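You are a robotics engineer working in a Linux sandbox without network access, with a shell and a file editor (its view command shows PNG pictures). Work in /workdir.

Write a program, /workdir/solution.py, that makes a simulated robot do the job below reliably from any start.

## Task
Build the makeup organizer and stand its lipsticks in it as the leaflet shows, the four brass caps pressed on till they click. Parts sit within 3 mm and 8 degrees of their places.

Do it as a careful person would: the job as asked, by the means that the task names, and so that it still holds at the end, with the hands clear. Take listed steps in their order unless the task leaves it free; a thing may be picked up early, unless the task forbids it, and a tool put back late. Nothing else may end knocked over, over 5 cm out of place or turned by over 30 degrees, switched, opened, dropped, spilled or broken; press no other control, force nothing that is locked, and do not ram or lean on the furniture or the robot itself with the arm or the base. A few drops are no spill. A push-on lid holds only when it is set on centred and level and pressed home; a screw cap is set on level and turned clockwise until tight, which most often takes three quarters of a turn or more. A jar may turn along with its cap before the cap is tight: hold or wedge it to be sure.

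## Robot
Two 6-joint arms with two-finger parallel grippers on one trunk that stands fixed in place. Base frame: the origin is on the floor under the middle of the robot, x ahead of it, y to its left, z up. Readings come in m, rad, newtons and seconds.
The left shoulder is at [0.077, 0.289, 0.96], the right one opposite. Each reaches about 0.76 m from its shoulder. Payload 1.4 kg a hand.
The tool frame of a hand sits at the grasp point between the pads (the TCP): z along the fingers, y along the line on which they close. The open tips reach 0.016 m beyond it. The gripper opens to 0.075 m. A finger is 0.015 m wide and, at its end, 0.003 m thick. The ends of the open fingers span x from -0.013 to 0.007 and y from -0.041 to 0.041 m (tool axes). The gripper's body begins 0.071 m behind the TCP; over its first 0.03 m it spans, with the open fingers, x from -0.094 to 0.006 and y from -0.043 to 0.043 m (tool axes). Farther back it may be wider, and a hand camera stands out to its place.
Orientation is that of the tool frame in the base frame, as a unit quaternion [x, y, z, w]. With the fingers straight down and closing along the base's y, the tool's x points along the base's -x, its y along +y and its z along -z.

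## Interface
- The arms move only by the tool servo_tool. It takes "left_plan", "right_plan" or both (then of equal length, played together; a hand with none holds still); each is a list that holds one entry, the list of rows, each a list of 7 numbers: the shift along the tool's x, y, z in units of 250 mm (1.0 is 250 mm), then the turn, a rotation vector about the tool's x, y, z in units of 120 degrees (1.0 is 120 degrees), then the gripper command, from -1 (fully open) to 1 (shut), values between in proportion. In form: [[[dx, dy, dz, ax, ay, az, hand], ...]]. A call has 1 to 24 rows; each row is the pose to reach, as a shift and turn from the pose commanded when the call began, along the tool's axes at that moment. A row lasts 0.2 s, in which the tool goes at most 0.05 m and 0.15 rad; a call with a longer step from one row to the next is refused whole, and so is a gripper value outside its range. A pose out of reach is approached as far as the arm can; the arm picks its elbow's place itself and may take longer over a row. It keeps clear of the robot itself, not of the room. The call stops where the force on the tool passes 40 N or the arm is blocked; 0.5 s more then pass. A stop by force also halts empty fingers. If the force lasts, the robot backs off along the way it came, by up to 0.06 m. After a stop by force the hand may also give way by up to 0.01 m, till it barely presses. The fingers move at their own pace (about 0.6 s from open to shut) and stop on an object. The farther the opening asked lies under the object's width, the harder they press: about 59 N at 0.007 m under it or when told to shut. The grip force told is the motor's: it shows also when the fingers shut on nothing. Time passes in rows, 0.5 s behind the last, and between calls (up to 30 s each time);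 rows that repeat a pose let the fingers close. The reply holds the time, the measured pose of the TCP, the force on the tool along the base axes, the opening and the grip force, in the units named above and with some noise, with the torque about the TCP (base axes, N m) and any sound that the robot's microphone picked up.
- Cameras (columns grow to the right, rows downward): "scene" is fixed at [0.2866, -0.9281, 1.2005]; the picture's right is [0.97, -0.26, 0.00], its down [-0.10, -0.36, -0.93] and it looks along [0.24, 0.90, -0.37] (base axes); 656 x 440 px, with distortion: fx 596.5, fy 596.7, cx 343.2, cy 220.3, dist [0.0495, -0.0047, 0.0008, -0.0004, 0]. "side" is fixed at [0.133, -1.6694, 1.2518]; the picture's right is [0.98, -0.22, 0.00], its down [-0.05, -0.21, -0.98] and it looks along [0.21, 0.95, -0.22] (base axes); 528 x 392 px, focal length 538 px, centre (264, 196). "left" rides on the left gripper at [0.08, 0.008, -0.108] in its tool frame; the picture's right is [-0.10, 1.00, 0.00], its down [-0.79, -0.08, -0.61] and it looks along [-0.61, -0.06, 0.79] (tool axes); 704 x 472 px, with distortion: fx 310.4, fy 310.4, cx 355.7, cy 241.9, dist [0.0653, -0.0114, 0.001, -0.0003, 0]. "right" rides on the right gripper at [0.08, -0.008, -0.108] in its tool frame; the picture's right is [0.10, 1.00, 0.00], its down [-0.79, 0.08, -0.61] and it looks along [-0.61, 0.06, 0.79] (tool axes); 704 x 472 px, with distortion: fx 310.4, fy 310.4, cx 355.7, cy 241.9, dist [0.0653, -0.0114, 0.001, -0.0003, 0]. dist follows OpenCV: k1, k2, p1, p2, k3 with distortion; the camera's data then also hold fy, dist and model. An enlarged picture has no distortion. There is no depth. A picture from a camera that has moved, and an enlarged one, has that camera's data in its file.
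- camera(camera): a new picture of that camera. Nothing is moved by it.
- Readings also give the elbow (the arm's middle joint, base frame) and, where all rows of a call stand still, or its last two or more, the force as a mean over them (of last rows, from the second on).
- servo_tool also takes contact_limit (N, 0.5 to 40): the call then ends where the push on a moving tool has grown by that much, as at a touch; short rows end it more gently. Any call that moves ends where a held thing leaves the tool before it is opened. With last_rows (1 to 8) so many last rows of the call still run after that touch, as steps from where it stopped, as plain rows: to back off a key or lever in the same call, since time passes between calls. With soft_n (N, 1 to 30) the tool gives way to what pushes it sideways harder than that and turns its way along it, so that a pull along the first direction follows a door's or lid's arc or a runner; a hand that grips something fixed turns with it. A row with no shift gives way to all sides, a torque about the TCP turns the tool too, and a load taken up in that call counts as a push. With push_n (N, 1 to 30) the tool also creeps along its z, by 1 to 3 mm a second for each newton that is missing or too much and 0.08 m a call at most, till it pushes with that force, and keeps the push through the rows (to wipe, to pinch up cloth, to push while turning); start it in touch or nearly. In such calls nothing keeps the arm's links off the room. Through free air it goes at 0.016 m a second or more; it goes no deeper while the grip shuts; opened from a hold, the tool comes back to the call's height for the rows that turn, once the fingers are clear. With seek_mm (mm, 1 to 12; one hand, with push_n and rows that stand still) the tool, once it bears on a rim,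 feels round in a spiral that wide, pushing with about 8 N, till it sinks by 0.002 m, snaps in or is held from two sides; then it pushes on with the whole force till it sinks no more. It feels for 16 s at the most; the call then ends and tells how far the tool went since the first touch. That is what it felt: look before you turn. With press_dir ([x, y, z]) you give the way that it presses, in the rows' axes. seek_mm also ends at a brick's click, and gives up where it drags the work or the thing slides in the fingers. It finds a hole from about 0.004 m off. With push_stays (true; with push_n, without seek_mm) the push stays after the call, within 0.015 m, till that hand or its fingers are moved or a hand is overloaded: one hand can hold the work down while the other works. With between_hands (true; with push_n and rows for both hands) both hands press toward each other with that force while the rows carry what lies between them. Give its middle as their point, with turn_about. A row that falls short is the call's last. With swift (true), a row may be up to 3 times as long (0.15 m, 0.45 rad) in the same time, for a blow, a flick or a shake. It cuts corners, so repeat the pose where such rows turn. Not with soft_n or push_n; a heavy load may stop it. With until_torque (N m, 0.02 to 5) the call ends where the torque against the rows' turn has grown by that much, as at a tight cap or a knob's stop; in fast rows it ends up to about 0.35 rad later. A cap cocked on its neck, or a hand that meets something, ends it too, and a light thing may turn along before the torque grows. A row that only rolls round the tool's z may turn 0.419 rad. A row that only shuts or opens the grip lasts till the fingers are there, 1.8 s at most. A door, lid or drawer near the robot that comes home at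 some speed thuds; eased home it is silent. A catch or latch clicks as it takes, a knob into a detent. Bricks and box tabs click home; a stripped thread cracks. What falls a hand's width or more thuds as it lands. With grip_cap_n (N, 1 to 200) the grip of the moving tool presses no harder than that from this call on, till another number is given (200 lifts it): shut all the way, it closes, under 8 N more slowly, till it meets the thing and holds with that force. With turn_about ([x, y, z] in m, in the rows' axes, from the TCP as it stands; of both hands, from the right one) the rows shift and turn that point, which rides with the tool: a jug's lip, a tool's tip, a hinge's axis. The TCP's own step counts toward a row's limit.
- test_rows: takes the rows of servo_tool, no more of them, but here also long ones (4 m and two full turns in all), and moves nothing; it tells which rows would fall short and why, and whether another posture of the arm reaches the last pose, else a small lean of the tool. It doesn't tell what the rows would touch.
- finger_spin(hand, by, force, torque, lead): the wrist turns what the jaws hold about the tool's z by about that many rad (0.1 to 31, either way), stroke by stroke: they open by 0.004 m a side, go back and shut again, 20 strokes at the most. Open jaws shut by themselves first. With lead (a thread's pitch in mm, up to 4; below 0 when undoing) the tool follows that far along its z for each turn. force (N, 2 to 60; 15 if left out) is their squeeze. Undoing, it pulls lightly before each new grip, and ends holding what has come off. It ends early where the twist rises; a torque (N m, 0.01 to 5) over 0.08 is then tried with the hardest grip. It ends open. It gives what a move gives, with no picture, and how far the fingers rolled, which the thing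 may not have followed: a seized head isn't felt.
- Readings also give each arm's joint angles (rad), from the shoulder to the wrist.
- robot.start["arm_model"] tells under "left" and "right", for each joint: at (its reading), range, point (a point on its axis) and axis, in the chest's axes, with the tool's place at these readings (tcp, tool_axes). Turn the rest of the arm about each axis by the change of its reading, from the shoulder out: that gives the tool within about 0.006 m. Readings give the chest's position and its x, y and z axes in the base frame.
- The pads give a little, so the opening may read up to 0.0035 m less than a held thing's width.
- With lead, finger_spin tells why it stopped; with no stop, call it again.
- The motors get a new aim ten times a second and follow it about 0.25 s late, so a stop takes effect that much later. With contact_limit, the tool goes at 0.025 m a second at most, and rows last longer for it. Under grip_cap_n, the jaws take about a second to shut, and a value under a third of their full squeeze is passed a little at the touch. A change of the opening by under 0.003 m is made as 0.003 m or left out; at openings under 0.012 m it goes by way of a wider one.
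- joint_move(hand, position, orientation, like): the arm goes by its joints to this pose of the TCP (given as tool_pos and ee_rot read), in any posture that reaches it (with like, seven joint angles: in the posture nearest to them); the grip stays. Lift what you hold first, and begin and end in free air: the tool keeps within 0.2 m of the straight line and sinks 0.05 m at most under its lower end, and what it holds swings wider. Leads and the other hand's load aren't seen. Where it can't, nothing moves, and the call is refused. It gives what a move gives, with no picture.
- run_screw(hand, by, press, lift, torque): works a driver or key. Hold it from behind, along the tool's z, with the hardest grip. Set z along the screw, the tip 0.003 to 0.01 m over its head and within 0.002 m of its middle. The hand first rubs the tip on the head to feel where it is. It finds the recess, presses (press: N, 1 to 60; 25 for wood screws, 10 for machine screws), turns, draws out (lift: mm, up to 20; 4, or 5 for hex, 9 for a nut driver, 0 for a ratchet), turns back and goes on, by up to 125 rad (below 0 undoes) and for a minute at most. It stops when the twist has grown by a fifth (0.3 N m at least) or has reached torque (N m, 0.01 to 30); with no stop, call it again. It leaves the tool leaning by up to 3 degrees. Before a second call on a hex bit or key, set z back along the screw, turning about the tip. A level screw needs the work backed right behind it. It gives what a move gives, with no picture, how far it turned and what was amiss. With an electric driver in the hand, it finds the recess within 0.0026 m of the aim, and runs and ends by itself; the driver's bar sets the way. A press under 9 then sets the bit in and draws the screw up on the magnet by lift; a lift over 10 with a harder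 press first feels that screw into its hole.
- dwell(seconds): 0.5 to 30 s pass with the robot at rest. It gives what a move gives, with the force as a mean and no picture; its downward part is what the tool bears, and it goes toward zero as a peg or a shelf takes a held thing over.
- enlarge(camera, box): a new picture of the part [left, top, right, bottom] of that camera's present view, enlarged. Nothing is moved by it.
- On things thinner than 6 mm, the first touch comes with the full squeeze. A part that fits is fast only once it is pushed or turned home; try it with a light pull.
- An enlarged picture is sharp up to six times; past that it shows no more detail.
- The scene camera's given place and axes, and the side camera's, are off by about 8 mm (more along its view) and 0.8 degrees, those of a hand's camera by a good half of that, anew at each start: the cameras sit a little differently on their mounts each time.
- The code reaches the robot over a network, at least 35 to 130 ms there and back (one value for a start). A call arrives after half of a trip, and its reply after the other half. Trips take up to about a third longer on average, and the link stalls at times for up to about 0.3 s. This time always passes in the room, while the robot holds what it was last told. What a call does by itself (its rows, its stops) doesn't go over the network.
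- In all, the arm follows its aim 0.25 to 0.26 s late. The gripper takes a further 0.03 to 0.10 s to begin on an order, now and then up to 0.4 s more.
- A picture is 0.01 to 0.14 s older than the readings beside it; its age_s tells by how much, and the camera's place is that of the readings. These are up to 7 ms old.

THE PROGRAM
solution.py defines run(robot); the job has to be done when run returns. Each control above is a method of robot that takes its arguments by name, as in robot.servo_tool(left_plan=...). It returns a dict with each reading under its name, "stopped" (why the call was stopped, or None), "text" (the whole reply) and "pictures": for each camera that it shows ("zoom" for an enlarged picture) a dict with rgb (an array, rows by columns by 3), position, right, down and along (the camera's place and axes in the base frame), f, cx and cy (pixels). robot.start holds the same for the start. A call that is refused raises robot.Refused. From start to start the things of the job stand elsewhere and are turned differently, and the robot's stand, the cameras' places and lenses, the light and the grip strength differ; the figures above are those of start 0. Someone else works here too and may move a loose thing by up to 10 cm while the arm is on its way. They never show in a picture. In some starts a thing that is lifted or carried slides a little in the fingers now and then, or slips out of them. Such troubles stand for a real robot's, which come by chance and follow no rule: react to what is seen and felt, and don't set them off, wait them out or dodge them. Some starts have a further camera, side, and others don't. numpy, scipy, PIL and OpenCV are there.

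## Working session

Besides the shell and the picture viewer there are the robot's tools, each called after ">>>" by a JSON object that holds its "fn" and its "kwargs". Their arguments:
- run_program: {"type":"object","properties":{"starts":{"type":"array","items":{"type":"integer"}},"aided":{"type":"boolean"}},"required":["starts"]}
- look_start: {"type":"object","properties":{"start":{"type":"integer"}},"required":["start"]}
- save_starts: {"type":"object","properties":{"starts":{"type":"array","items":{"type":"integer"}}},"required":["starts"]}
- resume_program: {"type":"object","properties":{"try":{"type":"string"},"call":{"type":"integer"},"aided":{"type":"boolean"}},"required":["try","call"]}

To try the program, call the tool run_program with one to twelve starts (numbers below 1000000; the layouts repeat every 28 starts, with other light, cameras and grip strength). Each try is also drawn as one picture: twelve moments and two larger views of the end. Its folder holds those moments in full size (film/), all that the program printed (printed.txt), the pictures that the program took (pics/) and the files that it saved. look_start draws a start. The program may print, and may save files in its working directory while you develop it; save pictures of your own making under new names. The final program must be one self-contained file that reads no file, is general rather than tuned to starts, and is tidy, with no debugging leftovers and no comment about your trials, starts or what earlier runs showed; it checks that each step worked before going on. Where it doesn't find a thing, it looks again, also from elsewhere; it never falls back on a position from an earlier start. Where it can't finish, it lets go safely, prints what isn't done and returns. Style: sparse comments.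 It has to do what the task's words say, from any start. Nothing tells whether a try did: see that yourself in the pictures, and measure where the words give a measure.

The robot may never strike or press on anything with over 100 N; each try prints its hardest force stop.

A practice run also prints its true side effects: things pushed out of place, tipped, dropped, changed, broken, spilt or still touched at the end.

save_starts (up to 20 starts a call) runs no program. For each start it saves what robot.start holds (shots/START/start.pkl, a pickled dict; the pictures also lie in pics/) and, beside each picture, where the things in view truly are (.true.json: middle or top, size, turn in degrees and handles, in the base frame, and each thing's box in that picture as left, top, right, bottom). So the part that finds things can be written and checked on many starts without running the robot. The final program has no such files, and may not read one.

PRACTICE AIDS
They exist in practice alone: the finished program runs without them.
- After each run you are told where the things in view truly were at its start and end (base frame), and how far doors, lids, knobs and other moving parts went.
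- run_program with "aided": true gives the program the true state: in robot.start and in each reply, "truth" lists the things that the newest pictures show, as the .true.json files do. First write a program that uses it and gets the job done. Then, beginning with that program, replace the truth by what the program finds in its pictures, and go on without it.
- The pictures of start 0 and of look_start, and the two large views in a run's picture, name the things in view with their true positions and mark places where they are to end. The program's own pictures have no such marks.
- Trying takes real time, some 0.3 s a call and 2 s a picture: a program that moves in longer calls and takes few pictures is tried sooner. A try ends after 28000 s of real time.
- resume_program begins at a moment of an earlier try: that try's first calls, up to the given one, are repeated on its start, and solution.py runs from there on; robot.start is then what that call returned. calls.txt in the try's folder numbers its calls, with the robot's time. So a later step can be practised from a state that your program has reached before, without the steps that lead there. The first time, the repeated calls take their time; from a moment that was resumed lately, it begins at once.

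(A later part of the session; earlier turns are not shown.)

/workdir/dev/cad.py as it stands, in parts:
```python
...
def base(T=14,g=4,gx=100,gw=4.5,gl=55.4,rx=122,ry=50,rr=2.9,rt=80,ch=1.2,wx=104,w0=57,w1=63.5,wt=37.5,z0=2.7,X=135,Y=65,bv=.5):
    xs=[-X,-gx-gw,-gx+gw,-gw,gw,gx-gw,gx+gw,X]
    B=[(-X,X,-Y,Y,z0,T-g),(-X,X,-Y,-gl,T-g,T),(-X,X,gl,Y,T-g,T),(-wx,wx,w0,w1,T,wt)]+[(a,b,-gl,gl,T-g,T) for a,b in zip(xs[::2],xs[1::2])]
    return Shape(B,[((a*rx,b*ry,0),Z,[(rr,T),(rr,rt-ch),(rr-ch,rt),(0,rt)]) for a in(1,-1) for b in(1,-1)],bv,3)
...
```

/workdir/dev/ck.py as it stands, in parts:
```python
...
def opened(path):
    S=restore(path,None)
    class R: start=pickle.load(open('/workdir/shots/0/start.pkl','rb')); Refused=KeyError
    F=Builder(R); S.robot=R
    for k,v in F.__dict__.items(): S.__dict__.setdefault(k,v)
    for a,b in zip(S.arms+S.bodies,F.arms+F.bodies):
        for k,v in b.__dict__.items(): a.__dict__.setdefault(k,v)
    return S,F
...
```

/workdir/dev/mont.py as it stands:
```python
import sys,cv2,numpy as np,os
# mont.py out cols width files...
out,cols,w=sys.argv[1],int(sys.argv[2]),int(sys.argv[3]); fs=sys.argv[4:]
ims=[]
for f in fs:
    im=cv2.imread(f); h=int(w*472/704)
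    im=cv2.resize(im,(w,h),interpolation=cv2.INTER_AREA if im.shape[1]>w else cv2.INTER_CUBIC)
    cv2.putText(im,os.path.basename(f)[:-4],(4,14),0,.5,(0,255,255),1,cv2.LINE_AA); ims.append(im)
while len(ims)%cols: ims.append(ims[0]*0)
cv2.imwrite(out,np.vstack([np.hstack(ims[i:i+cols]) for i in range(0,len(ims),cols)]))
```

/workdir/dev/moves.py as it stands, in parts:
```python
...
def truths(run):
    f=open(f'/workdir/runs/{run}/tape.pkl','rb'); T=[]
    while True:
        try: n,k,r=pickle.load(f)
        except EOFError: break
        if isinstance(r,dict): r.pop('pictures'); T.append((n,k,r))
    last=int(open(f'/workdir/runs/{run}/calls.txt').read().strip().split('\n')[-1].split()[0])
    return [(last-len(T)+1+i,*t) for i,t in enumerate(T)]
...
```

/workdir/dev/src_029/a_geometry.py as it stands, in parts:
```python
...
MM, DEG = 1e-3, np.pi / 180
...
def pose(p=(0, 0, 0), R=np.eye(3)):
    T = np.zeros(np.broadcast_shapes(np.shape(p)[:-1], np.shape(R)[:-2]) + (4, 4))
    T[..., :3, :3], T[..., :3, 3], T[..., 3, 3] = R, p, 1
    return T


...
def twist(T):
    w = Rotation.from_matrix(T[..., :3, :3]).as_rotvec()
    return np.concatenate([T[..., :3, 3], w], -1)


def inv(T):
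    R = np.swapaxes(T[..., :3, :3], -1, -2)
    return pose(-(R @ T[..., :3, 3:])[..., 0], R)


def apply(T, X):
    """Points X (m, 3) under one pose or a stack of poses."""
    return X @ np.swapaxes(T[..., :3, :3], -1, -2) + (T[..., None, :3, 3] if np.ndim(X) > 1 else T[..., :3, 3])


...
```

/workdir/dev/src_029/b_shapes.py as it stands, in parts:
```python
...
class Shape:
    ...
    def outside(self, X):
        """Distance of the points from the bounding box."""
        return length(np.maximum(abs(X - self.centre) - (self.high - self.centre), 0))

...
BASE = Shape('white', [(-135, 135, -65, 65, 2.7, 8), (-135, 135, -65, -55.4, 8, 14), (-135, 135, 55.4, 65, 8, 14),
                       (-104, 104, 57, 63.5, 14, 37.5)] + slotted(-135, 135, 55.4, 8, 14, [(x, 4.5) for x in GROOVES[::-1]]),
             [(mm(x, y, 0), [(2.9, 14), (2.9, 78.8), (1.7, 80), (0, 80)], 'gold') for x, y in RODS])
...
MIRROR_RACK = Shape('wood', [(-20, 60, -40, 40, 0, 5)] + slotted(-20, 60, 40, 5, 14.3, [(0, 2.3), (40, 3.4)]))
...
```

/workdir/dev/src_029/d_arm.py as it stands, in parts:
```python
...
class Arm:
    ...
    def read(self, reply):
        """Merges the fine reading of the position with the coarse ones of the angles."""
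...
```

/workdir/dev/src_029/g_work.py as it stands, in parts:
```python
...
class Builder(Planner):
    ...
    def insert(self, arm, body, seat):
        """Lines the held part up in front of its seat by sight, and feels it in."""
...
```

```bash
cd /workdir; grep -H "EVENT" runs/02[2-9]*/log.txt | grep -v "snap" | sed 's/runs.//; s/.log.txt:EVENT//' | cut -c1-140 | head -20; python - <<'E'
import sys,numpy as np
sys.path.insert(0,'dev'); from moves import truths
for run,a,b in(('029_start1',196,208),('029_start6',312,323)):
  print(run)
  for i,n,k,r in truths(run):
    if a<=i<=b:
        t=[t for t in r.get('truth',[]) if 'deck' in t['name']]; h=[x for x in('left','right') if x+'_plan' in k]
        print(i,n[:5],r.get('time_s'),(len(k[h[0]+'_plan'][0]),r[h[0]+'_tool_pos'],r[h[0]+'_finger_gap']) if h else '',(t[0]['centre'],t[0]['tilt']) if t else '',r.get('stopped') or '')
E
```

```text
029_start1 206 371.4 stopped in row 4 (left hand): the held thing left the tool; the commanded pose is now the measured one | None
029_start6 321 582.0 stopped in row 5 (left hand): the held thing left the tool; the commanded pose is now the measured one | None
029_start1
196 servo 357.6 (2, [0.2986, -0.4903, 1.012], 0.016) ([0.612, 0.42, 0.755], 0) 
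197 servo 361.0 (14, [0.5993, 0.4269, 0.8228], 0.0238) ([0.612, 0.42, 0.755], 0) 
198 camer None  ([0.612, 0.42, 0.755], 0) 
199 servo 362.9 (5, [0.598, 0.4303, 0.7982], 0.0238) ([0.612, 0.42, 0.755], 0) 
200 camer None  ([0.612, 0.42, 0.755], 0) 
201 servo 364.6 (4, [0.5991, 0.4308, 0.7973], 0.0238) ([0.612, 0.42, 0.755], 0) 
202 servo 366.1 (5, [0.5978, 0.4303, 0.7849], 0.0238) ([0.612, 0.42, 0.755], 0) 
203 servo 367.1 (1, [0.5972, 0.4307, 0.7835], 0.0067) ([0.612, 0.42, 0.755], 0) 
204 servo 369.3 (8, [0.5966, 0.4259, 0.8084], 0.0067) ([0.609, 0.419, 0.776], 1) 
205 camer None  ([0.609, 0.419, 0.776], 1) 
206 servo 371.4 (24, [0.6034, 0.4258, 0.9011], 0.0) ([0.604, 0.418, 0.755], 0) stopped in row 4 (left hand): the held thing left the tool; the commanded pose is now the measured one
207 joint 372.2  ([0.604, 0.418, 0.755], 0) 
208 servo 374.4 (8, [0.5259, 0.4633, 0.9714], 0.075) ([0.604, 0.418, 0.755], 0) 
029_start6
312 servo 569.9 (3, [0.6199, 0.271, 0.7798], 0.0216) ([0.65, 0.284, 0.755], 0) 
313 servo 571.1 (3, [0.6232, 0.2707, 0.7858], 0.0216) ([0.65, 0.284, 0.755], 0) 
314 servo 572.3 (3, [0.6201, 0.2715, 0.7806], 0.0216) ([0.65, 0.284, 0.755], 0) 
315 servo 573.9 (5, [0.6228, 0.2718, 0.7747], 0.0216) ([0.65, 0.284, 0.755], 0) 
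316 servo 575.1 (3, [0.6224, 0.2694, 0.7732], 0.0216) ([0.65, 0.284, 0.755], 0) 
317 servo 576.3 (3, [0.6215, 0.2692, 0.7715], 0.0216) ([0.65, 0.284, 0.755], 0) 
318 servo 577.2 (1, [0.6215, 0.2693, 0.7715], 0.0036) ([0.649, 0.285, 0.755], 0) 
319 servo 579.5 (8, [0.6204, 0.2691, 0.7981], 0.0036) ([0.647, 0.285, 0.779], 0) 
320 camer None  ([0.647, 0.285, 0.779], 0) 
321 servo 582.0 (24, [0.6305, 0.267, 0.9254], 0.0) ([0.632, 0.273, 0.755], 0) stopped in row 5 (left hand): the held thing left the tool; the commanded pose is now the measured one
322 joint 582.8  ([0.632, 0.273, 0.755], 0) 
323 servo 585.5 (10, [0.5317, 0.2393, 1.0278], 0.075) ([0.632, 0.273, 0.755], 0) 
```

```bash
cd /workdir; cat > /tmp/t.py <<'E'
exec(open('/workdir/dev/ck.py').read())
for run in sorted(glob.glob('/workdir/runs/029_start*')):
    ck=sorted(glob.glob(run+'/ck*.pkl'),key=lambda p:int(p.split('ck')[-1][:-4])); A,_=opened(ck[0]); B,_=opened(ck[-1])
    f=lambda k:np.round(twist(inv(A.racks[k].pose())@B.racks[k].pose())[[0,1,5]]/[MM,MM,DEG]).astype(int)
    c=apply(B.racks[1].pose(),MIRROR_RACK.centre)
    print(run[-7:],'wall rack',f(0),'mirror rack',f(1),'at',np.round(c[:2],2),'r %.2f'%min(np.linalg.norm((c-a.shoulder)[:2]) for a in A.arms),'to base %.0f'%(1000*BASE.outside(apply(inv(B.base.pose()),c))))
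E
python /tmp/t.py; python dev/mont.py /tmp/m.jpg 2 660 $(ls runs/029_start10/film/* | sed -n '1p;12p')
```

```text
_start0 wall rack [7 5 0] mirror rack [  7   4 -57] at [ 0.7  -0.26] r 0.65 to base 203
_start1 wall rack [  1 -24   1] mirror rack [ 34 -21 -29] at [ 0.64 -0.15] r 0.59 to base 158
start10 wall rack [ 0 -2  0] mirror rack [  3  28 -49] at [ 0.63 -0.33] r 0.57 to base 167
start11 wall rack [ 2 -2  1] mirror rack [  9 -24  41] at [ 0.52 -0.04] r 0.53 to base 143
start13 wall rack [-7 -8  1] mirror rack [  1  35 -40] at [ 0.64 -0.27] r 0.58 to base 158
start14 wall rack [ 3 -8 -1] mirror rack [-14   0 -17] at [ 0.57 -0.23] r 0.51 to base 126
start15 wall rack [-4  0  0] mirror rack [ -2  25 -42] at [ 0.63 -0.3 ] r 0.57 to base 152
_start3 wall rack [-2 -7 -1] mirror rack [ 16  12 -58] at [ 0.67 -0.23] r 0.62 to base 149
_start4 wall rack [-2  6  0] mirror rack [ 13 -24  55] at [ 0.7  -0.31] r 0.64 to base 200
_start5 wall rack [  4 -14   2] mirror rack [ 30 -30 -59] at [ 0.71 -0.14] r 0.67 to base 124
_start6 wall rack [-9 -4  0] mirror rack [-8  4  0] at [ 0.74 -0.39] r 0.68 to base 279
_start9 wall rack [ 0 -5  0] mirror rack [-5  2  0] at [ 0.64 -0.21] r 0.59 to base 78
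```

View /tmp/m.jpg

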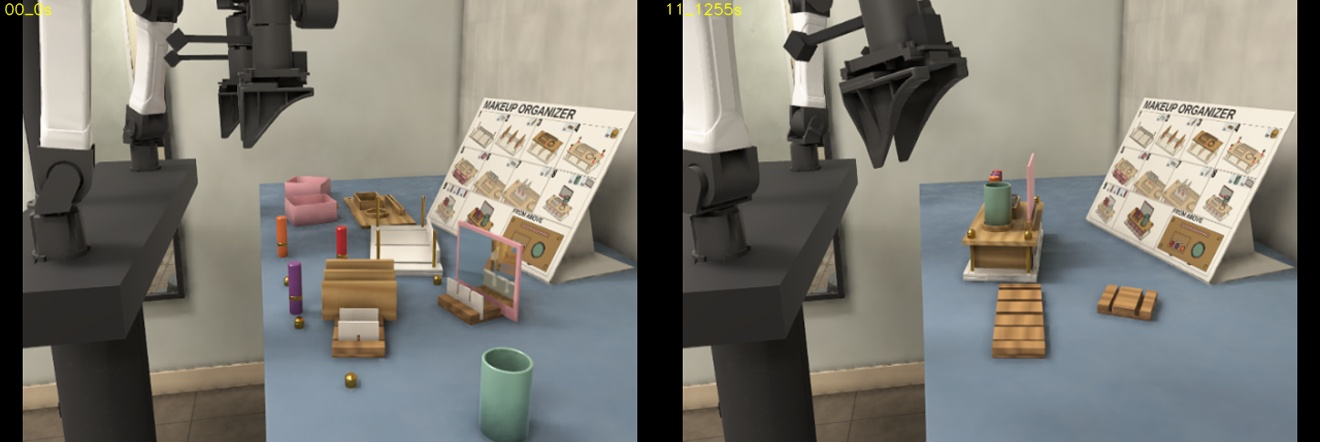

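```bash
cd /workdir; wc dev/src/*.py; cat dev/src/g_work.py
```

```text
   109    412   2794 dev/src/a_geometry.py
   235   2107  13775 dev/src/b_shapes.py
   296   1966  15420 dev/src/c_vision.py
   253   1726  13859 dev/src/d_arm.py
   308   2045  17763 dev/src/e_scene.py
   554   4914  37118 dev/src/f_plan.py
   114    791   5908 dev/src/fz_fit.py
   451   2481  22371 dev/src/g_work.py
  2320  16442 129008 total


# ---------------------------------------------------------------- the work

SURVEY = [(.33, .14, .98, -10, 0), (.5, .14, .98, -15, 18), (.5, .46, .98, 15, 18), (.33, .46, .98, 10, 0)]
SECOND_LOOKS = [(.58, .3, .99, 0, 35), (.52, .02, 1., -35, 33), (.5, .56, .98, 35, 25), (.42, .3, .94, 0, 5),
                (.38, .02, .96, -45, 10), (.6, .16, 1.02, -5, 42), (.3, .6, .97, 45, 5), (.27, .3, .95, 0, 0)]
HOMES = [(.06 + .29 * np.cos(a * DEG), .3 + .29 * np.sin(a * DEG), 1.01, a, 12) for a in (40, 60, 80, 100)]
STIRRED = {WALL: (0, 0, 0, 0, 1, 0), SHORT: (0, 0, 0, 0, 0, 2), **dict.fromkeys(LIPSTICKS, (1, 1, 0, .3, .3, 0))}
IN_HAND = np.array([1, .15, 1, .5, 2, .5])


def station(arm, x, y, z, yaw, tilt):
    return tool_pose([x, y * arm.side, z], yaw * arm.side, tilt)


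class Builder(Planner):
    def __init__(self, robot):
        super().__init__(robot)
        self.clicked, self.sited, self.drags = set(), False, Counter()
        self.move, self.tries, self.sought = None, Counter(), set()
        self.homes = [self.choose_home(arm) for arm in self.arms]

    def choose_home(self, arm):
        """The resting pose in which the arm hides least of the table from the scene camera."""
        X = np.stack(np.meshgrid(np.linspace(.38, .6, 8), np.linspace(-.25, .3, 16), TABLE + .08), -1).reshape(-1, 3)
        homes, eye = [station(arm, *home) for home in HOMES], self.fixed[0].pose()[:3, 3]
        return min(homes, key=lambda T: hidden(eye, X, [(None, *s, .01) for s in hand(T, OPEN)], arm.balls(arm.solve(T)[0])).sum())

    def go(self, arm, T):
        q, room = arm.solve(T)
        if room < -.035:
            raise Trouble(f'out of the {arm.name} arm\'s reach')
        if arm.lost:
            arm.take_command()
        arm.glide(self.route(arm, q), .7 if arm.held else 1)

    def retire(self, *arms):
        for arm in arms:
            home = self.homes[self.arms.index(arm)]
            if not arm.held and np.linalg.norm(arm.tool.pose()[:3, 3] - home[:3, 3]) > .05:
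                self.go(arm, home)

    def other(self, arm):
        return self.arms[arm is self.arms[0]]

    def missing(self):
        return [b for b in self.bodies if b.parent is None and (not b.known or b.credit < 2) and b is not self.leaflet]

    def search(self, stations, enough=True):
        """Looks over the table from one place after another, till each thing has been seen twice."""
        for arm in self.arms:
            for place in stations:
                if enough and not self.missing():
                    return
                self.retire(self.other(arm))
                arm.opening = OPEN * (arm.aligned < 2)
                try:
                    self.go(arm, station(arm, *place))
                except Trouble as trouble:
                    log('   ', trouble)
                    continue
                self.scan(arm.camera)

    def survey(self):
        self.search(SURVEY, False)
        self.retire(*self.arms)
        self.scan(self.fixed[0])
        for camera in self.fixed[1:]:
            self.look(camera)
        self.find_leaflet()
        for k in range(0, len(SECOND_LOOKS), 2):
            log('missing', [(b.name, b.known) for b in self.missing()])
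            self.search(SECOND_LOOKS[k:k + 2])
            for body in self.missing():
                if k and body.shape is CAP:
                    body.known = False
        self.rack_home = self.racks[1].pose()

    def confirm(self, arm, body, points=None):
        for _ in range(2):
            if body in self.look(arm.camera, points)[1]:
                return
            points = None
        raise Trouble(f'the {body.name} is not where it was')

    def follow(self, arm, body, points=None):
        """Checks that the part is still held, and sees how it lies in the fingers."""
        if not self.move.holding():
            raise Trouble(f'the {body.name} has slipped out')
        if body not in self.look(arm.camera, points)[1] and points is not None:
            self.look(arm.camera)

    def approach(self, arm, body, T, opening, rise):
        """Brings the open fingers to the pose T on the body."""
        self.retire(self.other(arm))
        arm.opening, planned = opening, body.pose() @ T
        self.go(arm, lifted(body.pose() @ T, rise))
        for _ in range(2):
            self.confirm(arm, body)
            change = twist(inv(planned) @ body.pose() @ T)
            if np.linalg.norm(change[:3]) > .012 or np.linalg.norm(change[3:]) > 7 * DEG and len(body.shape.boxes):
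                raise Trouble(f'the {body.name} has moved')
            arm.line(lifted(body.pose() @ T, rise - .025))
        arm.settle(lifted(body.pose() @ T, rise - .025), PAD, 2.5 * MM)
        arm.line(body.pose() @ T, pace=.2)
        return arm.settle(body.pose() @ T, PAD, 1.5 * MM)

    def pinch(self, move):
        arm, body, grips, rack, self.move = move.arm, move.body, move.grips, self.racks[1], move
        miss = self.approach(arm, body, move.T, move.opening, grips.rise[move.row])
        self.seen, reply = [], arm.grip(0, grips.squeeze)
        log('took', body.name, 'miss %.1f gap %.1f' % (miss / MM, arm.gap / MM), reply[arm.name + '_grasp_force'])
        if body.parent is rack:
            held, skewed = body.pose() @ move.T @ inv(move.G), abs(heading(move.T @ inv(move.G))) / DEG
            rack.shift(inv(rack.pose()) @ level(held) @ inv(level(body.pose())) @ rack.pose())
            body.shift(inv(body.pose()) @ held)
            rack.blur(ON_TABLE * (1 + skewed / 6))
            body.blur([skewed / 8, 0, 0, 0, 0, 0])
        if not move.holding():
            arm.grip(move.opening)
            raise Trouble(f'the fingers missed the {body.name}')

    def take(self, move):
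        arm, body, G = move.arm, move.body, move.G_put
        self.pinch(move)
        self.done.discard(body)
        body.shift(move.G @ inv(G))
        if body.parent in self.racks:
            move.origin = Seat(body.parent, level(body.local), 9.3, (8, 8, .5, 8, 8, 3), clear=24)
        else:
            move.origin = self.seats[body] if body.parent else Seat(None, body.local.copy(), clear=24)
        body.attach(arm.tool)
        body.blur([.7, 3, .7, 3, 1.5, 3], G)
        fixed = [1, 3, 5] if len(body.shape.boxes) else [1, 3]
        H = adjoint(inv(G)) @ body.relative(arm.tool)[1]
        self.belief.observe(H[fixed], -twist(body.local @ G)[fixed], np.array([.5 * MM, DEG, DEG])[:len(fixed)])
        arm.held, arm.weight, body.play = body, move.grips.weight, (5 * IN_HAND, G)
        log('   in hand', twist(body.local @ G) / np.repeat([MM, DEG], 3))
        up = body.pose()[:3, 2] * max(.03, move.origin.mouth + .012) if move.origin.parent else EZ * .03
        arm.line(pose(up) @ arm.tool.pose(), pace=.2, strict=False)
        body.blur(IN_HAND, G)
        self.follow(arm, body)
        log('   in hand', twist(body.local @ G) / np.repeat([MM, DEG], 3))

    def offset(self, body, seat):
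        """Shift and turn of the body from its seat, in the seat's axes."""
        T = inv(seat.pose()) @ body.pose()
        return twist(inv(seat.axes) @ (T if len(body.shape.boxes) else T @ spin(-heading(T))) @ seat.axes)

    def second_view(self, body, points):
        """Refines the body's pose with the fixed camera that sees it best."""
        def shown(camera):
            others, balls = self.blockers()
            inside = (abs(camera.plain.project(apply(inv(camera.pose()), points)) / camera.plain.c - 1) < .9).all(1)
            return (inside > hidden(camera.pose()[:3, 3], points, [o for o in others if o[0] is not body], balls)).mean()

        camera, saved = max(self.fixed, key=lambda c: shown(c) + .2 * (c is self.fixed[0])), self.belief.save()
        if shown(camera) > .2:
            if body not in self.look(camera, points)[1]:
                self.belief.restore(saved)

    def watch(self, arm, body, seat, close):
        body.blur(body.play[0] / 15, body.play[1])
        low = body.shape.hull * [1, 1, .5]
        points = np.vstack([apply(body.pose(), low), apply(seat.poses()[-1], low * 1.2)])
        self.follow(arm, body, points if close else None)
        if not close and seat.parent and not set(self.seen) & {seat.parent, seat.parent.parent}:
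            self.confirm(arm, seat.parent)
        log('   watch', self.offset(body, seat) / np.repeat([MM, DEG], 3), 'sd', body.spread(seat.parent))
        if close and seat.parent:
            self.second_view(body, points)
            log('   scene', self.offset(body, seat) / np.repeat([MM, DEG], 3), 'sd', body.spread(seat.parent))

    def insert(self, arm, body, seat):
        """Lines the held part up in front of its seat by sight, and feels it in."""
        for attempt in range(4):
            fitting = Fitting(arm, body, seat, attempt)
            for _ in range(2):
                arm.line(fitting.tool(fitting.aim), pace=.2, strict=False)
                if seat.parent:
                    self.watch(arm, body, seat, True)
                if np.linalg.norm((fitting.state() - fitting.aim)[:2]) < 2.5 * MM:
                    break
            arm.settle(fitting.tool(fitting.aim), fitting.foot, .8 * MM, 3)
            if fitting.run():
                return
            self.base.blur(ON_TABLE * 1.5)
        raise Trouble(f'the {body.name} did not go in')

    def press(self, arm, cap, seat):
        """Pushes the held cap down its rod, harder and harder, till it clicks."""
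        for force in (4, 7, 10, 13, 16, 20, 24):
            if 'snap' in self.sounds or 'click' in self.sounds:
                return self.clicked.add(cap)
            try:
                arm.play([arm.solve(seat.pose() @ inv(cap.local))[0]] * (6 if arm.lost else 3), -EZ * force, cap.local[:3, 3], free=False)
            except Stopped as stop:
                log('   ', stop)
            log('   press', force, self.offset(cap, seat) / np.repeat([MM, DEG], 3), self.sounds)
        raise Trouble('the cap did not click')

    def let_go(self, move):
        """Opens the fingers as far as there is room, and leaves the part to come to rest in its seat."""
        arm, body, seat, grips = move.arm, move.body, move.seat, move.grips
        arm.relax()
        gaps = np.minimum(grips.release[move.row] + np.arange(4) * 3 * MM, OPEN)
        tools = lifted(arm.tool.pose(), np.repeat([0, .01, .02], len(gaps)))
        room = distances(hand(tools, np.tile(gaps, 3)), self.obstacles(None, [body])[:-1], ROOM).reshape(-1, len(gaps)).min(0)
        arm.held, arm.weight = None, 0.
        body.attach(seat.parent)
        arm.grip(gaps[np.minimum(room, (gaps - grips.width[move.row]) / 2).argmax()])
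        miss = twist(inv(seat.poses()[-1]) @ body.pose())
        body.blur([1, 1, 1 + abs(miss[2]) / MM, 2, 2, 2])
        self.belief.observe(body.relative(seat.parent)[1], -miss, seat.play * np.repeat([MM, DEG], 3))
        body.play = (np.array([3, 3, 3, 4, 4, 4]), I4) if seat.parent else LOOSE
        self.base.blur(ON_TABLE * .7)
        for other in self.done:
            other.blur(STIRRED.get(other.shape, 0))
        arm.rise(grips.rise[move.row])

    def carry_out(self, move):
        """Makes the move, or the first of those that clear its way."""
        if move.in_way:
            self.reserved += move.ground()
            return self.set_aside(move.in_way)
        self.take(move)
        self.put_down(move)

    def put_down(self, move):
        arm, body, seat = move.arm, move.body, move.seat
        self.go(arm, seat.poses()[0] @ inv(body.local))
        self.watch(arm, body, seat, False)
        self.sounds = ''
        self.tries[body] += 1
        self.insert(arm, body, seat)
        if body.shape is CAP and seat.parent:
            self.press(arm, body, seat)
        self.let_go(move)
        if body not in self.clicked and body not in self.look(arm.camera)[1]:
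            self.look_for(body)
        log('placed', body.name, self.offset(body, seat) / np.repeat([MM, DEG], 3))
        for part in self.done | {body}:
            self.check(part)

    def set_aside(self, things):
        moves = []
        for body in things:
            try:
                moves.append(self.plan(body, True))
            except Trouble:
                continue
            if not moves[-1].in_way:
                break
        if not moves or len(self.reserved) > 90:
            raise Trouble(f'no room for the {things[0].name}')
        self.carry_out(moves[-1])

    def push_in(self, drawer):
        """Pushes a drawer home by its knob, with the fingers shut."""
        seat = self.seats[drawer]
        out = self.offset(drawer, seat)[2] / MM
        way = Seat(self.base, seat.T @ mm(0, 0, -1.2), way=[(0, -out - 10, 40), (0, -out - 10, 0), (0, 1, 0)])
        options = [(arm, *self.assess(arm, drawer, way, KNOB_PUSH)) for arm in self.arms]
        arm, cost, in_way = min(options, key=lambda option: option[1].min())
        if not np.isfinite(cost.min()):
            raise Trouble('no way to push the drawer in')
        row = cost.argmin()
        G = KNOB_PUSH.T[row, 0]
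        log('push', arm.name, 'tilt %.0f' % (np.arccos(-G[2, 2]) / DEG), 'cost %.1f' % cost.min(), in_way[row, 0])
        if in_way[row, 0]:
            self.reserved += [apply(T @ G, PALM.hull) for T in way.poses()]
            return self.set_aside(in_way[row, 0])
        self.move = Move(arm, drawer, row, G, G, 0)
        self.approach(arm, drawer, mm(0, -10, 0) @ G, 0, .04)
        arm.line(way.pose() @ mm(0, 2, 0) @ G, pace=.12, push=way.pose()[:3, 1] * min(1.5 + sum(drawer in f for f in self.failed), 4), point=PAD, free=False)
        log('   pushed', twist(inv(way.pose()) @ arm.tool.pose() @ inv(G)) / np.repeat([MM, DEG], 3))
        left = np.clip(-(inv(way.pose()) @ arm.tool.pose() @ inv(G))[1, 3], 0, out * MM)
        drawer.put(self.base, way.T @ pose(-EY * left), [.5, 1.5, .1, .1, .1, .4])
        drawer.play = (.5, 8, .1, .1, .1, .4), I4
        self.base.blur(ON_TABLE * 2)
        arm.line(way.pose() @ pose(-EY * (left + .015)) @ G, way.pose() @ pose([0, -left - .02, .045]) @ G, pace=.25, strict=False)
        self.look(arm.camera)
        self.second_view(drawer, apply(drawer.pose(), DRAWER.hull))
        log('   drawer', self.offset(drawer, seat) / np.repeat([MM, DEG], 3), drawer.spread(self.base))
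        if self.offset(drawer, seat)[2] > 1.8 * MM:
            raise Trouble('the drawer is not shut')
        drawer.put(self.base, way.T, .3)
        self.check(drawer)

    def make_site(self, urgent=()):
        """One move toward having the base where the arms can work on it; False if none is needed."""
        move, path = self.plan_site(2 + 3 * self.drags[self.base], urgent) or (None, self.base.pose()[None])
        if not move and len(self.family(self.base)) == 1:
            return False
        in_way = self.shut_in(path[-1]) + list(move.in_way if move else ())
        if in_way:
            self.reserved += [apply(path, BASE.hull).reshape(-1, 3), apply(path[-1], WORKSPACE)] + (move.ground() if move else [])
            self.set_aside(in_way)
        elif move:
            self.drag(self.base, move, path, 4.5 + .8 * sum(GRIPS[b.shape].weight for b in self.family(self.base)[1:]))
        self.sited = not in_way and not move
        return not self.sited

    def shift_rack(self, wanted):
        """One move toward having the mirror's rack where the wanted thing can be taken; False if none helps."""
        rack = self.racks[1]
        near = np.linalg.norm(wanted.pose()[:2, 3] - rack.pose()[:2, 3]) < .25
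        if self.mirror.parent is not rack or not near or self.ease(wanted) < 6.5 + self.drags[rack]:
            return False
        move, path = self.plan_rack(wanted) or (None, None)
        if move and move.in_way:
            self.reserved += [apply(path @ inv(rack.pose()) @ self.mirror.pose(), MIRROR.hull * [1, 25, 1]).reshape(-1, 3)] + move.ground()
            self.set_aside(move.in_way)
        elif move:
            self.drag(rack, move, path, 1)
        return bool(move)

    def drag(self, thing, move, path, force):
        """Slides the base or a rack along the path, by itself or by a part that stands in it."""
        arm = move.arm
        self.pinch(move)
        tool, way = inv(thing.pose()) @ arm.tool.pose(), unit(path[-1, :3, 3] - path[-2, :3, 3])
        thing.attach(arm.tool)
        try:
            arm.line(*path[1:] @ tool, pace=.15, strict=False, push=(way - EZ / 3) * force, point=PAD, free=False)
            log('dragged', thing.name, twist(inv(path[-1]) @ thing.pose()) / np.repeat([MM, DEG], 3))
            arm.relax()
        finally:
            T = level(thing.pose())
            thing.put(None, lifted(T, path[0, 2, 3] - T[2, 3]), [6, 6, 3, .5, .5, 4])
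            for part in self.family(thing)[1:]:
                part.blur(*part.play or [IN_SLOT])
            arm.grip(move.opening)
            arm.rise(move.grips.rise[move.row])
        self.reserved = []
        self.drags[thing] += 1
        self.confirm(arm, thing)
        self.look(self.fixed[0])
        log('now at', thing.pose()[:3, 3], heading(thing.pose()) / DEG)

    def check(self, body):
        """Counts a part as done while it is seen in its seat."""
        seat = self.seats[body]
        d, leeway = self.offset(body, seat), .25 * self.tries[body] + .5 * (body in self.done)
        if body.known and body.parent is seat.parent and np.linalg.norm(d[:2]) < (2.3 + leeway) * MM and abs(d[2]) < 2.2 * MM \
                and abs(d[3:]).max() < (6 + leeway) * DEG and (body.shape is not CAP or body in self.clicked):
            self.reserved = self.reserved if body in self.done else []
            self.done.add(body)
            body.play = (np.multiply(STIRRED[body.shape], 3), I4) if body.shape in STIRRED else None
        elif body.shape in STIRRED and not (body.shape is WALL and self.deck in self.done):
            self.done.discard(body)

    def advance(self, todo):
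        """One move toward the seats of the parts of a step."""
        if not self.sited and self.deck.parent is None and self.make_site():
            return
        for body in todo:
            if body.shape is DRAWER and body.parent is self.base:
                return self.push_in(body)
        pairs = [(todo[0], todo[0])]
        if len(todo) > 1:
            take = {b: np.array([self.assess(arm, b)[0].min(1) for arm in self.arms]) for b in todo}
            put = {b: np.array([self.assess(arm, b, self.seats[b])[0].min(1) for arm in self.arms]) for b in todo}
            loose = [b for b in todo if b not in self.family(self.base)]
            pairs = [(a, b) for a in todo for b in todo if a is b or a.shape is b.shape and a in loose and b in loose]
            pairs.sort(key=lambda p: min((take[p[0]] + put[p[1]]).min(), take[p[0]].min() + put[p[1]].min() + 5) - 3 * (p[0] is self.lipsticks[1]))
        if self.shift_rack(pairs[0][0]):
            return
        for body, owner in pairs[:4]:
            self.seats[body], self.seats[owner] = self.seats[owner], self.seats[body]
            try:
                move = self.plan(body)
            except Trouble:
                self.seats[body], self.seats[owner] = self.seats[owner], self.seats[body]
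                continue
            return self.carry_out(move)
        if not self.make_site(todo):
            raise Trouble(f'no way to move the {todo[0].name}')

    def look_for(self, body):
        """Looks at the body's last place from several sides, and then all over the table."""
        for arm, T in itertools.islice(self.viewpoints(body), 3):
            self.retire(self.other(arm))
            arm.opening = OPEN
            self.go(arm, T)
            view, seen = self.look(arm.camera)
            if body in seen or (not body.known or self.gone(view, body)) and body.parent is None and self.find(view, body):
                return
        if body.known and body.parent and not self.gone(view, body):
            return
        self.lose(body)
        self.search(SURVEY + SECOND_LOOKS)

    def lose(self, body):
        body.attach(None)
        body.play = LOOSE
        self.done.discard(body)
        for b in self.family(body):
            b.known = False

    def unload(self, move):
        """Gets rid of a part that didn't arrive: into its seat after all, back where it was, or down on the spot."""
        arm, body, way = move.arm, move.body, move.seat.poses()
        move.returns += 1
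        if np.linalg.norm(body.pose()[:3, 3] - way[-1, :3, 3]) < np.linalg.norm(way[0, :3, 3] - way[-1, :3, 3]):
            arm.line(*way[[len(way) - 3, 0]] @ inv(body.local), pace=.15, strict=False, free=False)
        for camera in (arm.camera, self.fixed[0]):
            self.scan(camera)
        if move.returns > 4:
            move.seat = Seat(None, lifted(level(body.pose()), TABLE - body.pose()[2, 3]))
            Fitting(arm, body, move.seat, 0).advance(2, MM, -3 * MM)
            return self.let_go(move)
        if move.returns > 1 + (body.shape in PLATES) or not self.base.known:
            move.seat = move.origin
        self.put_down(move)

    def recover(self):
        """Frees the hand after a move that went wrong, and finds out where the part is."""
        move, self.reserved = self.move, []
        arm, body = move.arm, move.body
        self.failed.append((arm, body, move.row))
        if arm.lost:
            arm.take_command()
        if arm.held and move.holding():
            self.unload(move)
        elif arm.held:
            arm.held, arm.weight = None, 0.
            self.lose(body)
            self.look_for(body)
        elif body not in self.seen:
            self.look_for(body)
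        if body in self.seats:
            self.check(body)

    def todo(self):
        return next(filter(None, ([b for b in step if b not in self.done] for step in self.steps)), [])

    def next_move(self):
        lost = {b for b in self.bodies if not b.known and b.parent is None}
        if self.move:
            self.recover()
        elif lost - self.sought or any(not b.known for b in self.todo() + [self.base]):
            self.sought = lost
            self.search(SURVEY + SECOND_LOOKS)
            if any(not b.known for b in self.todo() + [self.base]):
                raise Trouble('a part is not to be found')
        else:
            self.sought &= lost
            self.advance(self.todo())
        self.move = None
```

```bash
cd /workdir; cat dev/src/fz_fit.py; cat dev/hook.py
```

```text
# ---------------------------------------------------------------- fitting a part in

ALONG, ACROSS, YAW = np.eye(6)[[0, 1, 5]]
# Length, bearing from the leading corner to the other, and tilt of the plates that go in corner first.
LEAD_IN = {WALL: (.11, -90 * DEG, 3 * DEG), LONG: (.083, 0, 5 * DEG), MIRROR: (.14, 0, 3 * DEG)}


class Fitting:
    """A held part on its way into a seat. Its state is the shift and turn of a frame on it from that frame's place."""

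    def __init__(self, arm, body, seat, attempt):
        self.arm, self.body, self.seat, self.attempt = arm, body, seat, attempt
        self.aim, self.push, self.span = np.array([0, 0, seat.mouth + 5 * MM, 0, 0, 0]), np.zeros(3), 0
        self.frame, self.lever = mm(0, 60, 23) @ seat.axes if seat.short else I4, body.shape.radius
        if body.shape in LEAD_IN:
            self.lever, bearing, tilt = LEAD_IN[body.shape]
            self.aim[[0, 4]] = 5 * MM, -tilt
            frames = spin(bearing + np.pi * np.arange(2 - (body.shape is WALL))) @ pose(-EX * self.lever / 2)
            self.frame = frames[arm.solve(self.tool(self.aim, frames))[1].argmax()]
        self.foot = apply(body.local, self.frame[:3, 3])

    def state(self):
        return twist(inv(self.seat.pose() @ self.frame) @ self.body.pose() @ self.frame)

    def height(self, axis):
        state = self.state()
        return state[axis] + max(-state[4] * self.span, 0)

    def tool(self, state, frame=None):
        frame = self.frame if frame is None else frame
        return self.seat.pose() @ frame @ pose(state[:3]) @ turn(state[3:]) @ inv(self.body.local @ frame)

    def drive(self, state, rest=2):
        axes = (self.seat.pose() @ self.frame)[:3, :3]
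        self.arm.play([self.arm.solve(self.tool(state))[0]], axes @ self.push, self.foot, rest, free=False)
        log('     drive', state / np.repeat([MM, DEG], 3), self.state() / np.repeat([MM, DEG], 3))

    def rub(self, axis, point, swept):
        """Slides the caught part toward a state under a light push; True if it gets past the catch."""
        now, top, scale = self.state(), self.height(axis), np.array([1, 1, 1, 1, 1, self.lever])
        target = np.where(swept, now, self.aim)
        target[axis] = now[axis] - 5 * MM
        ahead = miss = (point - now) * swept * scale
        for k in range(7):
            target += unit(miss) / scale * (1.5 + .3 * k) * MM
            self.drive(target, 1)
            if self.height(axis) < top - 1.5 * MM:
                self.aim = np.where(swept, self.state(), self.aim)
                return True
            miss = (point - self.state()) * swept * scale
            if miss @ unit(ahead) < .3 * MM:
                break
        return False

    def waypoints(self, sweeps):
        for sweep in sweeps:
            yield self.aim
            sweep = sweep / [1, 1, 1, 1, 1, self.lever] * (2.5 + .8 * self.attempt) * MM
            yield from self.aim + np.outer((1, -1) if (self.aim - self.state()) @ sweep > 0 else (-1, 1), sweep)

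    def advance(self, axis, enough, end, *sweeps):
        """Lowers one coordinate toward the end till it is low enough. Where the part catches, it is swept about."""
        points, caught = iter(()), np.inf
        while self.height(axis) > enough:
            before, target = self.height(axis), self.aim.copy()
            target[axis] = max(self.state()[axis] - 8 * MM, end)
            wanted = self.state()[axis] - target[axis]
            self.drive(target)
            if self.height(axis) < max(before - max(wanted / 3, MM), enough):
                continue
            if self.height(axis) < caught - 4 * MM:
                points, caught = self.waypoints(sweeps), self.height(axis)
            if not any(self.rub(axis, point, np.any(sweeps, 0)) for point in points):
                log('   caught', axis, self.state() / np.repeat([MM, DEG], 3))
                return False
        self.aim[axis] = self.state()[axis] - MM
        log('   passed', axis, self.state() / np.repeat([MM, DEG], 3))
        return True

    def lead_in(self):
        """One corner goes in and along to the slot's end; then the other is swung over the slot."""
        mouth = self.seat.mouth
        if not self.advance(2, mouth - 2.8 * MM, mouth - 6 * MM, ACROSS):
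            return False
        if self.body.shape is not LONG:
            self.aim[1] = self.state()[1]
        self.aim[2] = max(self.state()[2], mouth - 5 * MM) - MM
        self.push = -EX * .8
        self.advance(0, 1.2 * MM, -2 * MM, *[ACROSS] * (self.body.shape is LONG))
        self.aim[[0, 1, 4]] = -MM, self.state()[1], -min(mouth / 2.4, 4 * MM) / self.lever
        self.span = self.lever
        self.advance(2, mouth - min(mouth / 3, 3.5 * MM), mouth - 10 * MM, YAW)
        self.aim[[0, 4]], self.push = (self.state()[0] + .3 * MM, 0), np.zeros(3)
        return True

    def run(self):
        """True if the part went in."""
        seat, shape = self.seat, self.body.shape
        sweeps = [ALONG, ACROSS] if shape in (SHORT, DRAWER) or self.attempt % 2 == 0 else [(ALONG + s * ACROSS) * .7 for s in (1, -1)]
        if shape in LEAD_IN and not self.lead_in() or shape is SHORT and not self.advance(2, 19.5 * MM, 0, ACROSS, ALONG):
            return False
        sweeps = [YAW] if shape in LEAD_IN else [] if shape in LIPSTICKS or not seat.mouth else sweeps + [YAW] * (shape is DECK)
        enough = seat.short + min((seat.mouth - seat.short) * .55, 12 * MM)
        if seat.mouth and not self.advance(2, enough, seat.short - 3 * MM, *sweeps):
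            return False
        if shape in LIPSTICKS and seat.parent:
            self.advance(2, 6 * MM, 3 * MM)
            self.aim[2] = 2 * MM
            self.arm.settle(self.tool(self.aim), self.foot, .8 * MM, 4)
        elif shape is not CAP or not seat.parent:
            self.advance(2, seat.short + .6 * MM, seat.short - 3 * MM)
        return True
# ---- development harness (not part of the final program)
import os as _os, pickle as _pickle, time as _time, zlib as _zlib
np.set_printoptions(precision=2, suppress=True, linewidth=220)
class Recorder:
    def __init__(s, robot):
        s.robot, s.start, s.Refused, s.n = robot, robot.start, robot.Refused, 0
        s.file = open('tape.pkl', 'wb'); s.keep('start', {}, robot.start)
    def keep(s, name, kw, r):
        if isinstance(r, dict):
            r = dict(r); r['pictures'] = {c: {**p, 'rgb': cv2.imencode('.png', p['rgb'], [cv2.IMWRITE_PNG_COMPRESSION, 1])[1]} for c, p in r['pictures'].items()}
        _pickle.dump((name, kw, r), s.file); s.file.flush()
    def __getattr__(s, name):
        def call(**kw):
            try: r = getattr(s.robot, name)(**kw)
            except s.Refused as e: s.keep(name, kw, str(e)); log('REFUSED', name, e); raise
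            s.n += 1; s.keep(name, kw, r)
            if 'truth' in r: s.truth = r['truth']
            if r.get('stopped') or r.get('heard') not in (None,'','snap'): log('EVENT',s.n,r.get('time_s'),r.get('stopped'),'|',r.get('heard'))
            return r
        return call
_log = []
def log(*a):
    if not _log: _log.append(open('log.txt', 'w'))
    print(*a, file=_log[0], flush=True)
class _Pk(_pickle.Pickler):
    def persistent_id(s, o):
        if isinstance(o, Recorder): return 'robot'
        if isinstance(o, type) and globals().get(o.__name__) is o: return ('g', o.__name__)
        if isinstance(o, Shape): return ('l', LIPSTICKS.index(o)) if o in LIPSTICKS else ('g', [k for k, v in globals().items() if v is o][0])
        if isinstance(o, View): return ('v', o.f, tuple(o.c), o.w, o.h)
def checkpoint(S, tag=''):
    name = f'ck{S.robot.n + 1}.pkl'; _Pk(open(name, 'wb')).dump(S); log('CHECKPOINT', S.robot.n, tag, 'cpu %.0f' % _time.process_time(), 'rss', __import__('resource').getrusage(0).ru_maxrss//1024)
def restore(path, robot):
    class U(_pickle.Unpickler):
        def persistent_load(s, p):
            if p == 'robot': return robot
            if p[0] == 'v':
                v = View.__new__(View); v.f, v.c, v.w, v.h = p[1], np.array(p[2]), p[3], p[4]; return v
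            return globals()[p[1]] if p[0] == 'g' else LIPSTICKS[p[1]]
    return U(open(path, 'rb')).load()
_look = Scene.look; _shots = [0]
def _look2(S, camera, points=None):
    view, seen = _look(S, camera, points); _shots[0] += 1
    if isinstance(S.robot, Recorder):
        im = view.image.astype(np.uint8)[..., ::-1].copy(); known = [b for b in S.bodies if b.known]
        f = Fit(view, [b for b in known if b in seen or b.parent is not None or b.shape.radius > .1], S.blockers)
        if f.bodies: f.sample()
        if f.count:
            f.linearise(); o, w = view.match(f.u, f.normal, f.rim, f.colours, 1.2 * max(1, view.f * MM / np.median(f.depth) / 5))
            for u, k in zip(f.u, w): cv2.circle(im, tuple(np.rint(u * 8).astype(int)), 6, (0, 255, 0) if k > .4 else (0, 0, 255), -1, cv2.LINE_AA, 3)
        cv2.imwrite('o%03d.jpg' % S.robot.n, im); log('  picture', S.robot.n)
    return view, seen
Scene.look = _look2
_digest = Scene.digest
def _digest2(S, view):
    if type(S.robot) is not Recorder: return _digest(S, view)
    import io; buf = io.BytesIO(); g, S.glimpses = S.glimpses, []; _Pk(buf).dump(S); S.glimpses = g
    at = _log[0].tell() if _log else 0; seen = _digest(S, view)
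    text = open('log.txt').read()[at:] if _log else ''
    if any(w in text for w in ('refit', 'missed', 'faint')) or any(a.held and a.held not in seen for a in S.arms) or S.move and S.move.body not in seen:
        open('snap%d.pkl' % S.robot.n, 'wb').write(buf.getvalue())
    return seen
Scene.digest = _digest2
def load(path,robot):
    S=restore('/workdir/runs/'+path,robot); robot.n=int(path.split('ck')[1][:-4])-1
    class R: start=tape0(path.split('/')[0])
    F=Builder(R)
    for k,v in F.__dict__.items(): S.__dict__.setdefault(k,v)
    for a,b in zip(S.arms,F.arms):
        for k,v in b.__dict__.items(): a.__dict__.setdefault(k,v)
    return S,F
def tape0(run):
    r=_pickle.load(open('/workdir/shots/0/start.pkl','rb')); return r
def reseat(S,F):
    m=dict(zip(F.bodies,S.bodies)); new=list(F.seats.values())
    for s in new: s.parent=m[s.parent]
    S.seats={b:min(new,key=lambda n:abs(n.T-s.T).max()) for b,s in S.seats.items()}
    S.steps=[[m[b] for b in st] for st in F.steps]; S.drags=S.drags if isinstance(S.drags,Counter) else Counter({S.base:S.drags}); S.jobs=[]; S.workloads[:]=np.nan
def which(robot,paths):
    q=np.r_[robot.start['left_tool_pos'],robot.start['right_tool_pos']]
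    def far(p):
        S=restore('/workdir/runs/'+p,robot); return abs(np.concatenate([a.chain(a.reading,a.nominal)[6][:3,3] for a in S.arms])-q).max()
    S,F=load(min(paths,key=far),robot); reseat(S,F); return S
def perturb(size):
    init=Fitting.__init__
    def new(s,arm,body,seat,attempt):
        init(s,arm,body,seat,attempt)
        if seat.parent and body.shape not in LIPSTICKS:
            d=RANDOM.choice([-1,1],3)*RANDOM.uniform(.5,1,3)*size*MM*[1,1,.7/s.lever]; s.aim[[0,1,5]]+=d; log('   perturbed',d/[MM,MM,DEG])
    Fitting.__init__=new
def loop(S,limit=5,minutes=200,until=lambda S:False):
    n=idle=0; t0=_time.time(); skipped=[]
    while (S.todo() or S.move) and not until(S) and _time.time()-t0<minutes*60 and not _os.path.exists('/workdir/STOP'):
        before=len(S.done)
        try: S.next_move(); checkpoint(S)
        except Trouble as t: log('TROUBLE',t); print('TROUBLE',t); n+=1
        idle+=1
        if len(S.done)>before: n=idle=0
        if (n>=limit or idle>22) and not any(a.held for a in S.arms) or n>limit+3:
            todo=S.todo(); log('SKIP',[b.name for b in todo]); print('SKIP',[b.name for b in todo]); n=idle=0; S.move=None; S.reserved=[]
            if not todo or todo[0] in S.walls+[S.deck] or any(a.held for a in S.arms): break
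            skipped+=todo; S.done|=set(todo)
    try: S.retire(*S.arms)
    except Trouble as t: log('TROUBLE',t)
    for b,s in S.seats.items(): log('END',b.name,b in S.done and b not in skipped,S.offset(b,s)/np.repeat([MM,DEG],3) if b.parent is s.parent else '')
    print('not done:',[b.name for b in S.seats if b not in S.done or b in skipped])
```

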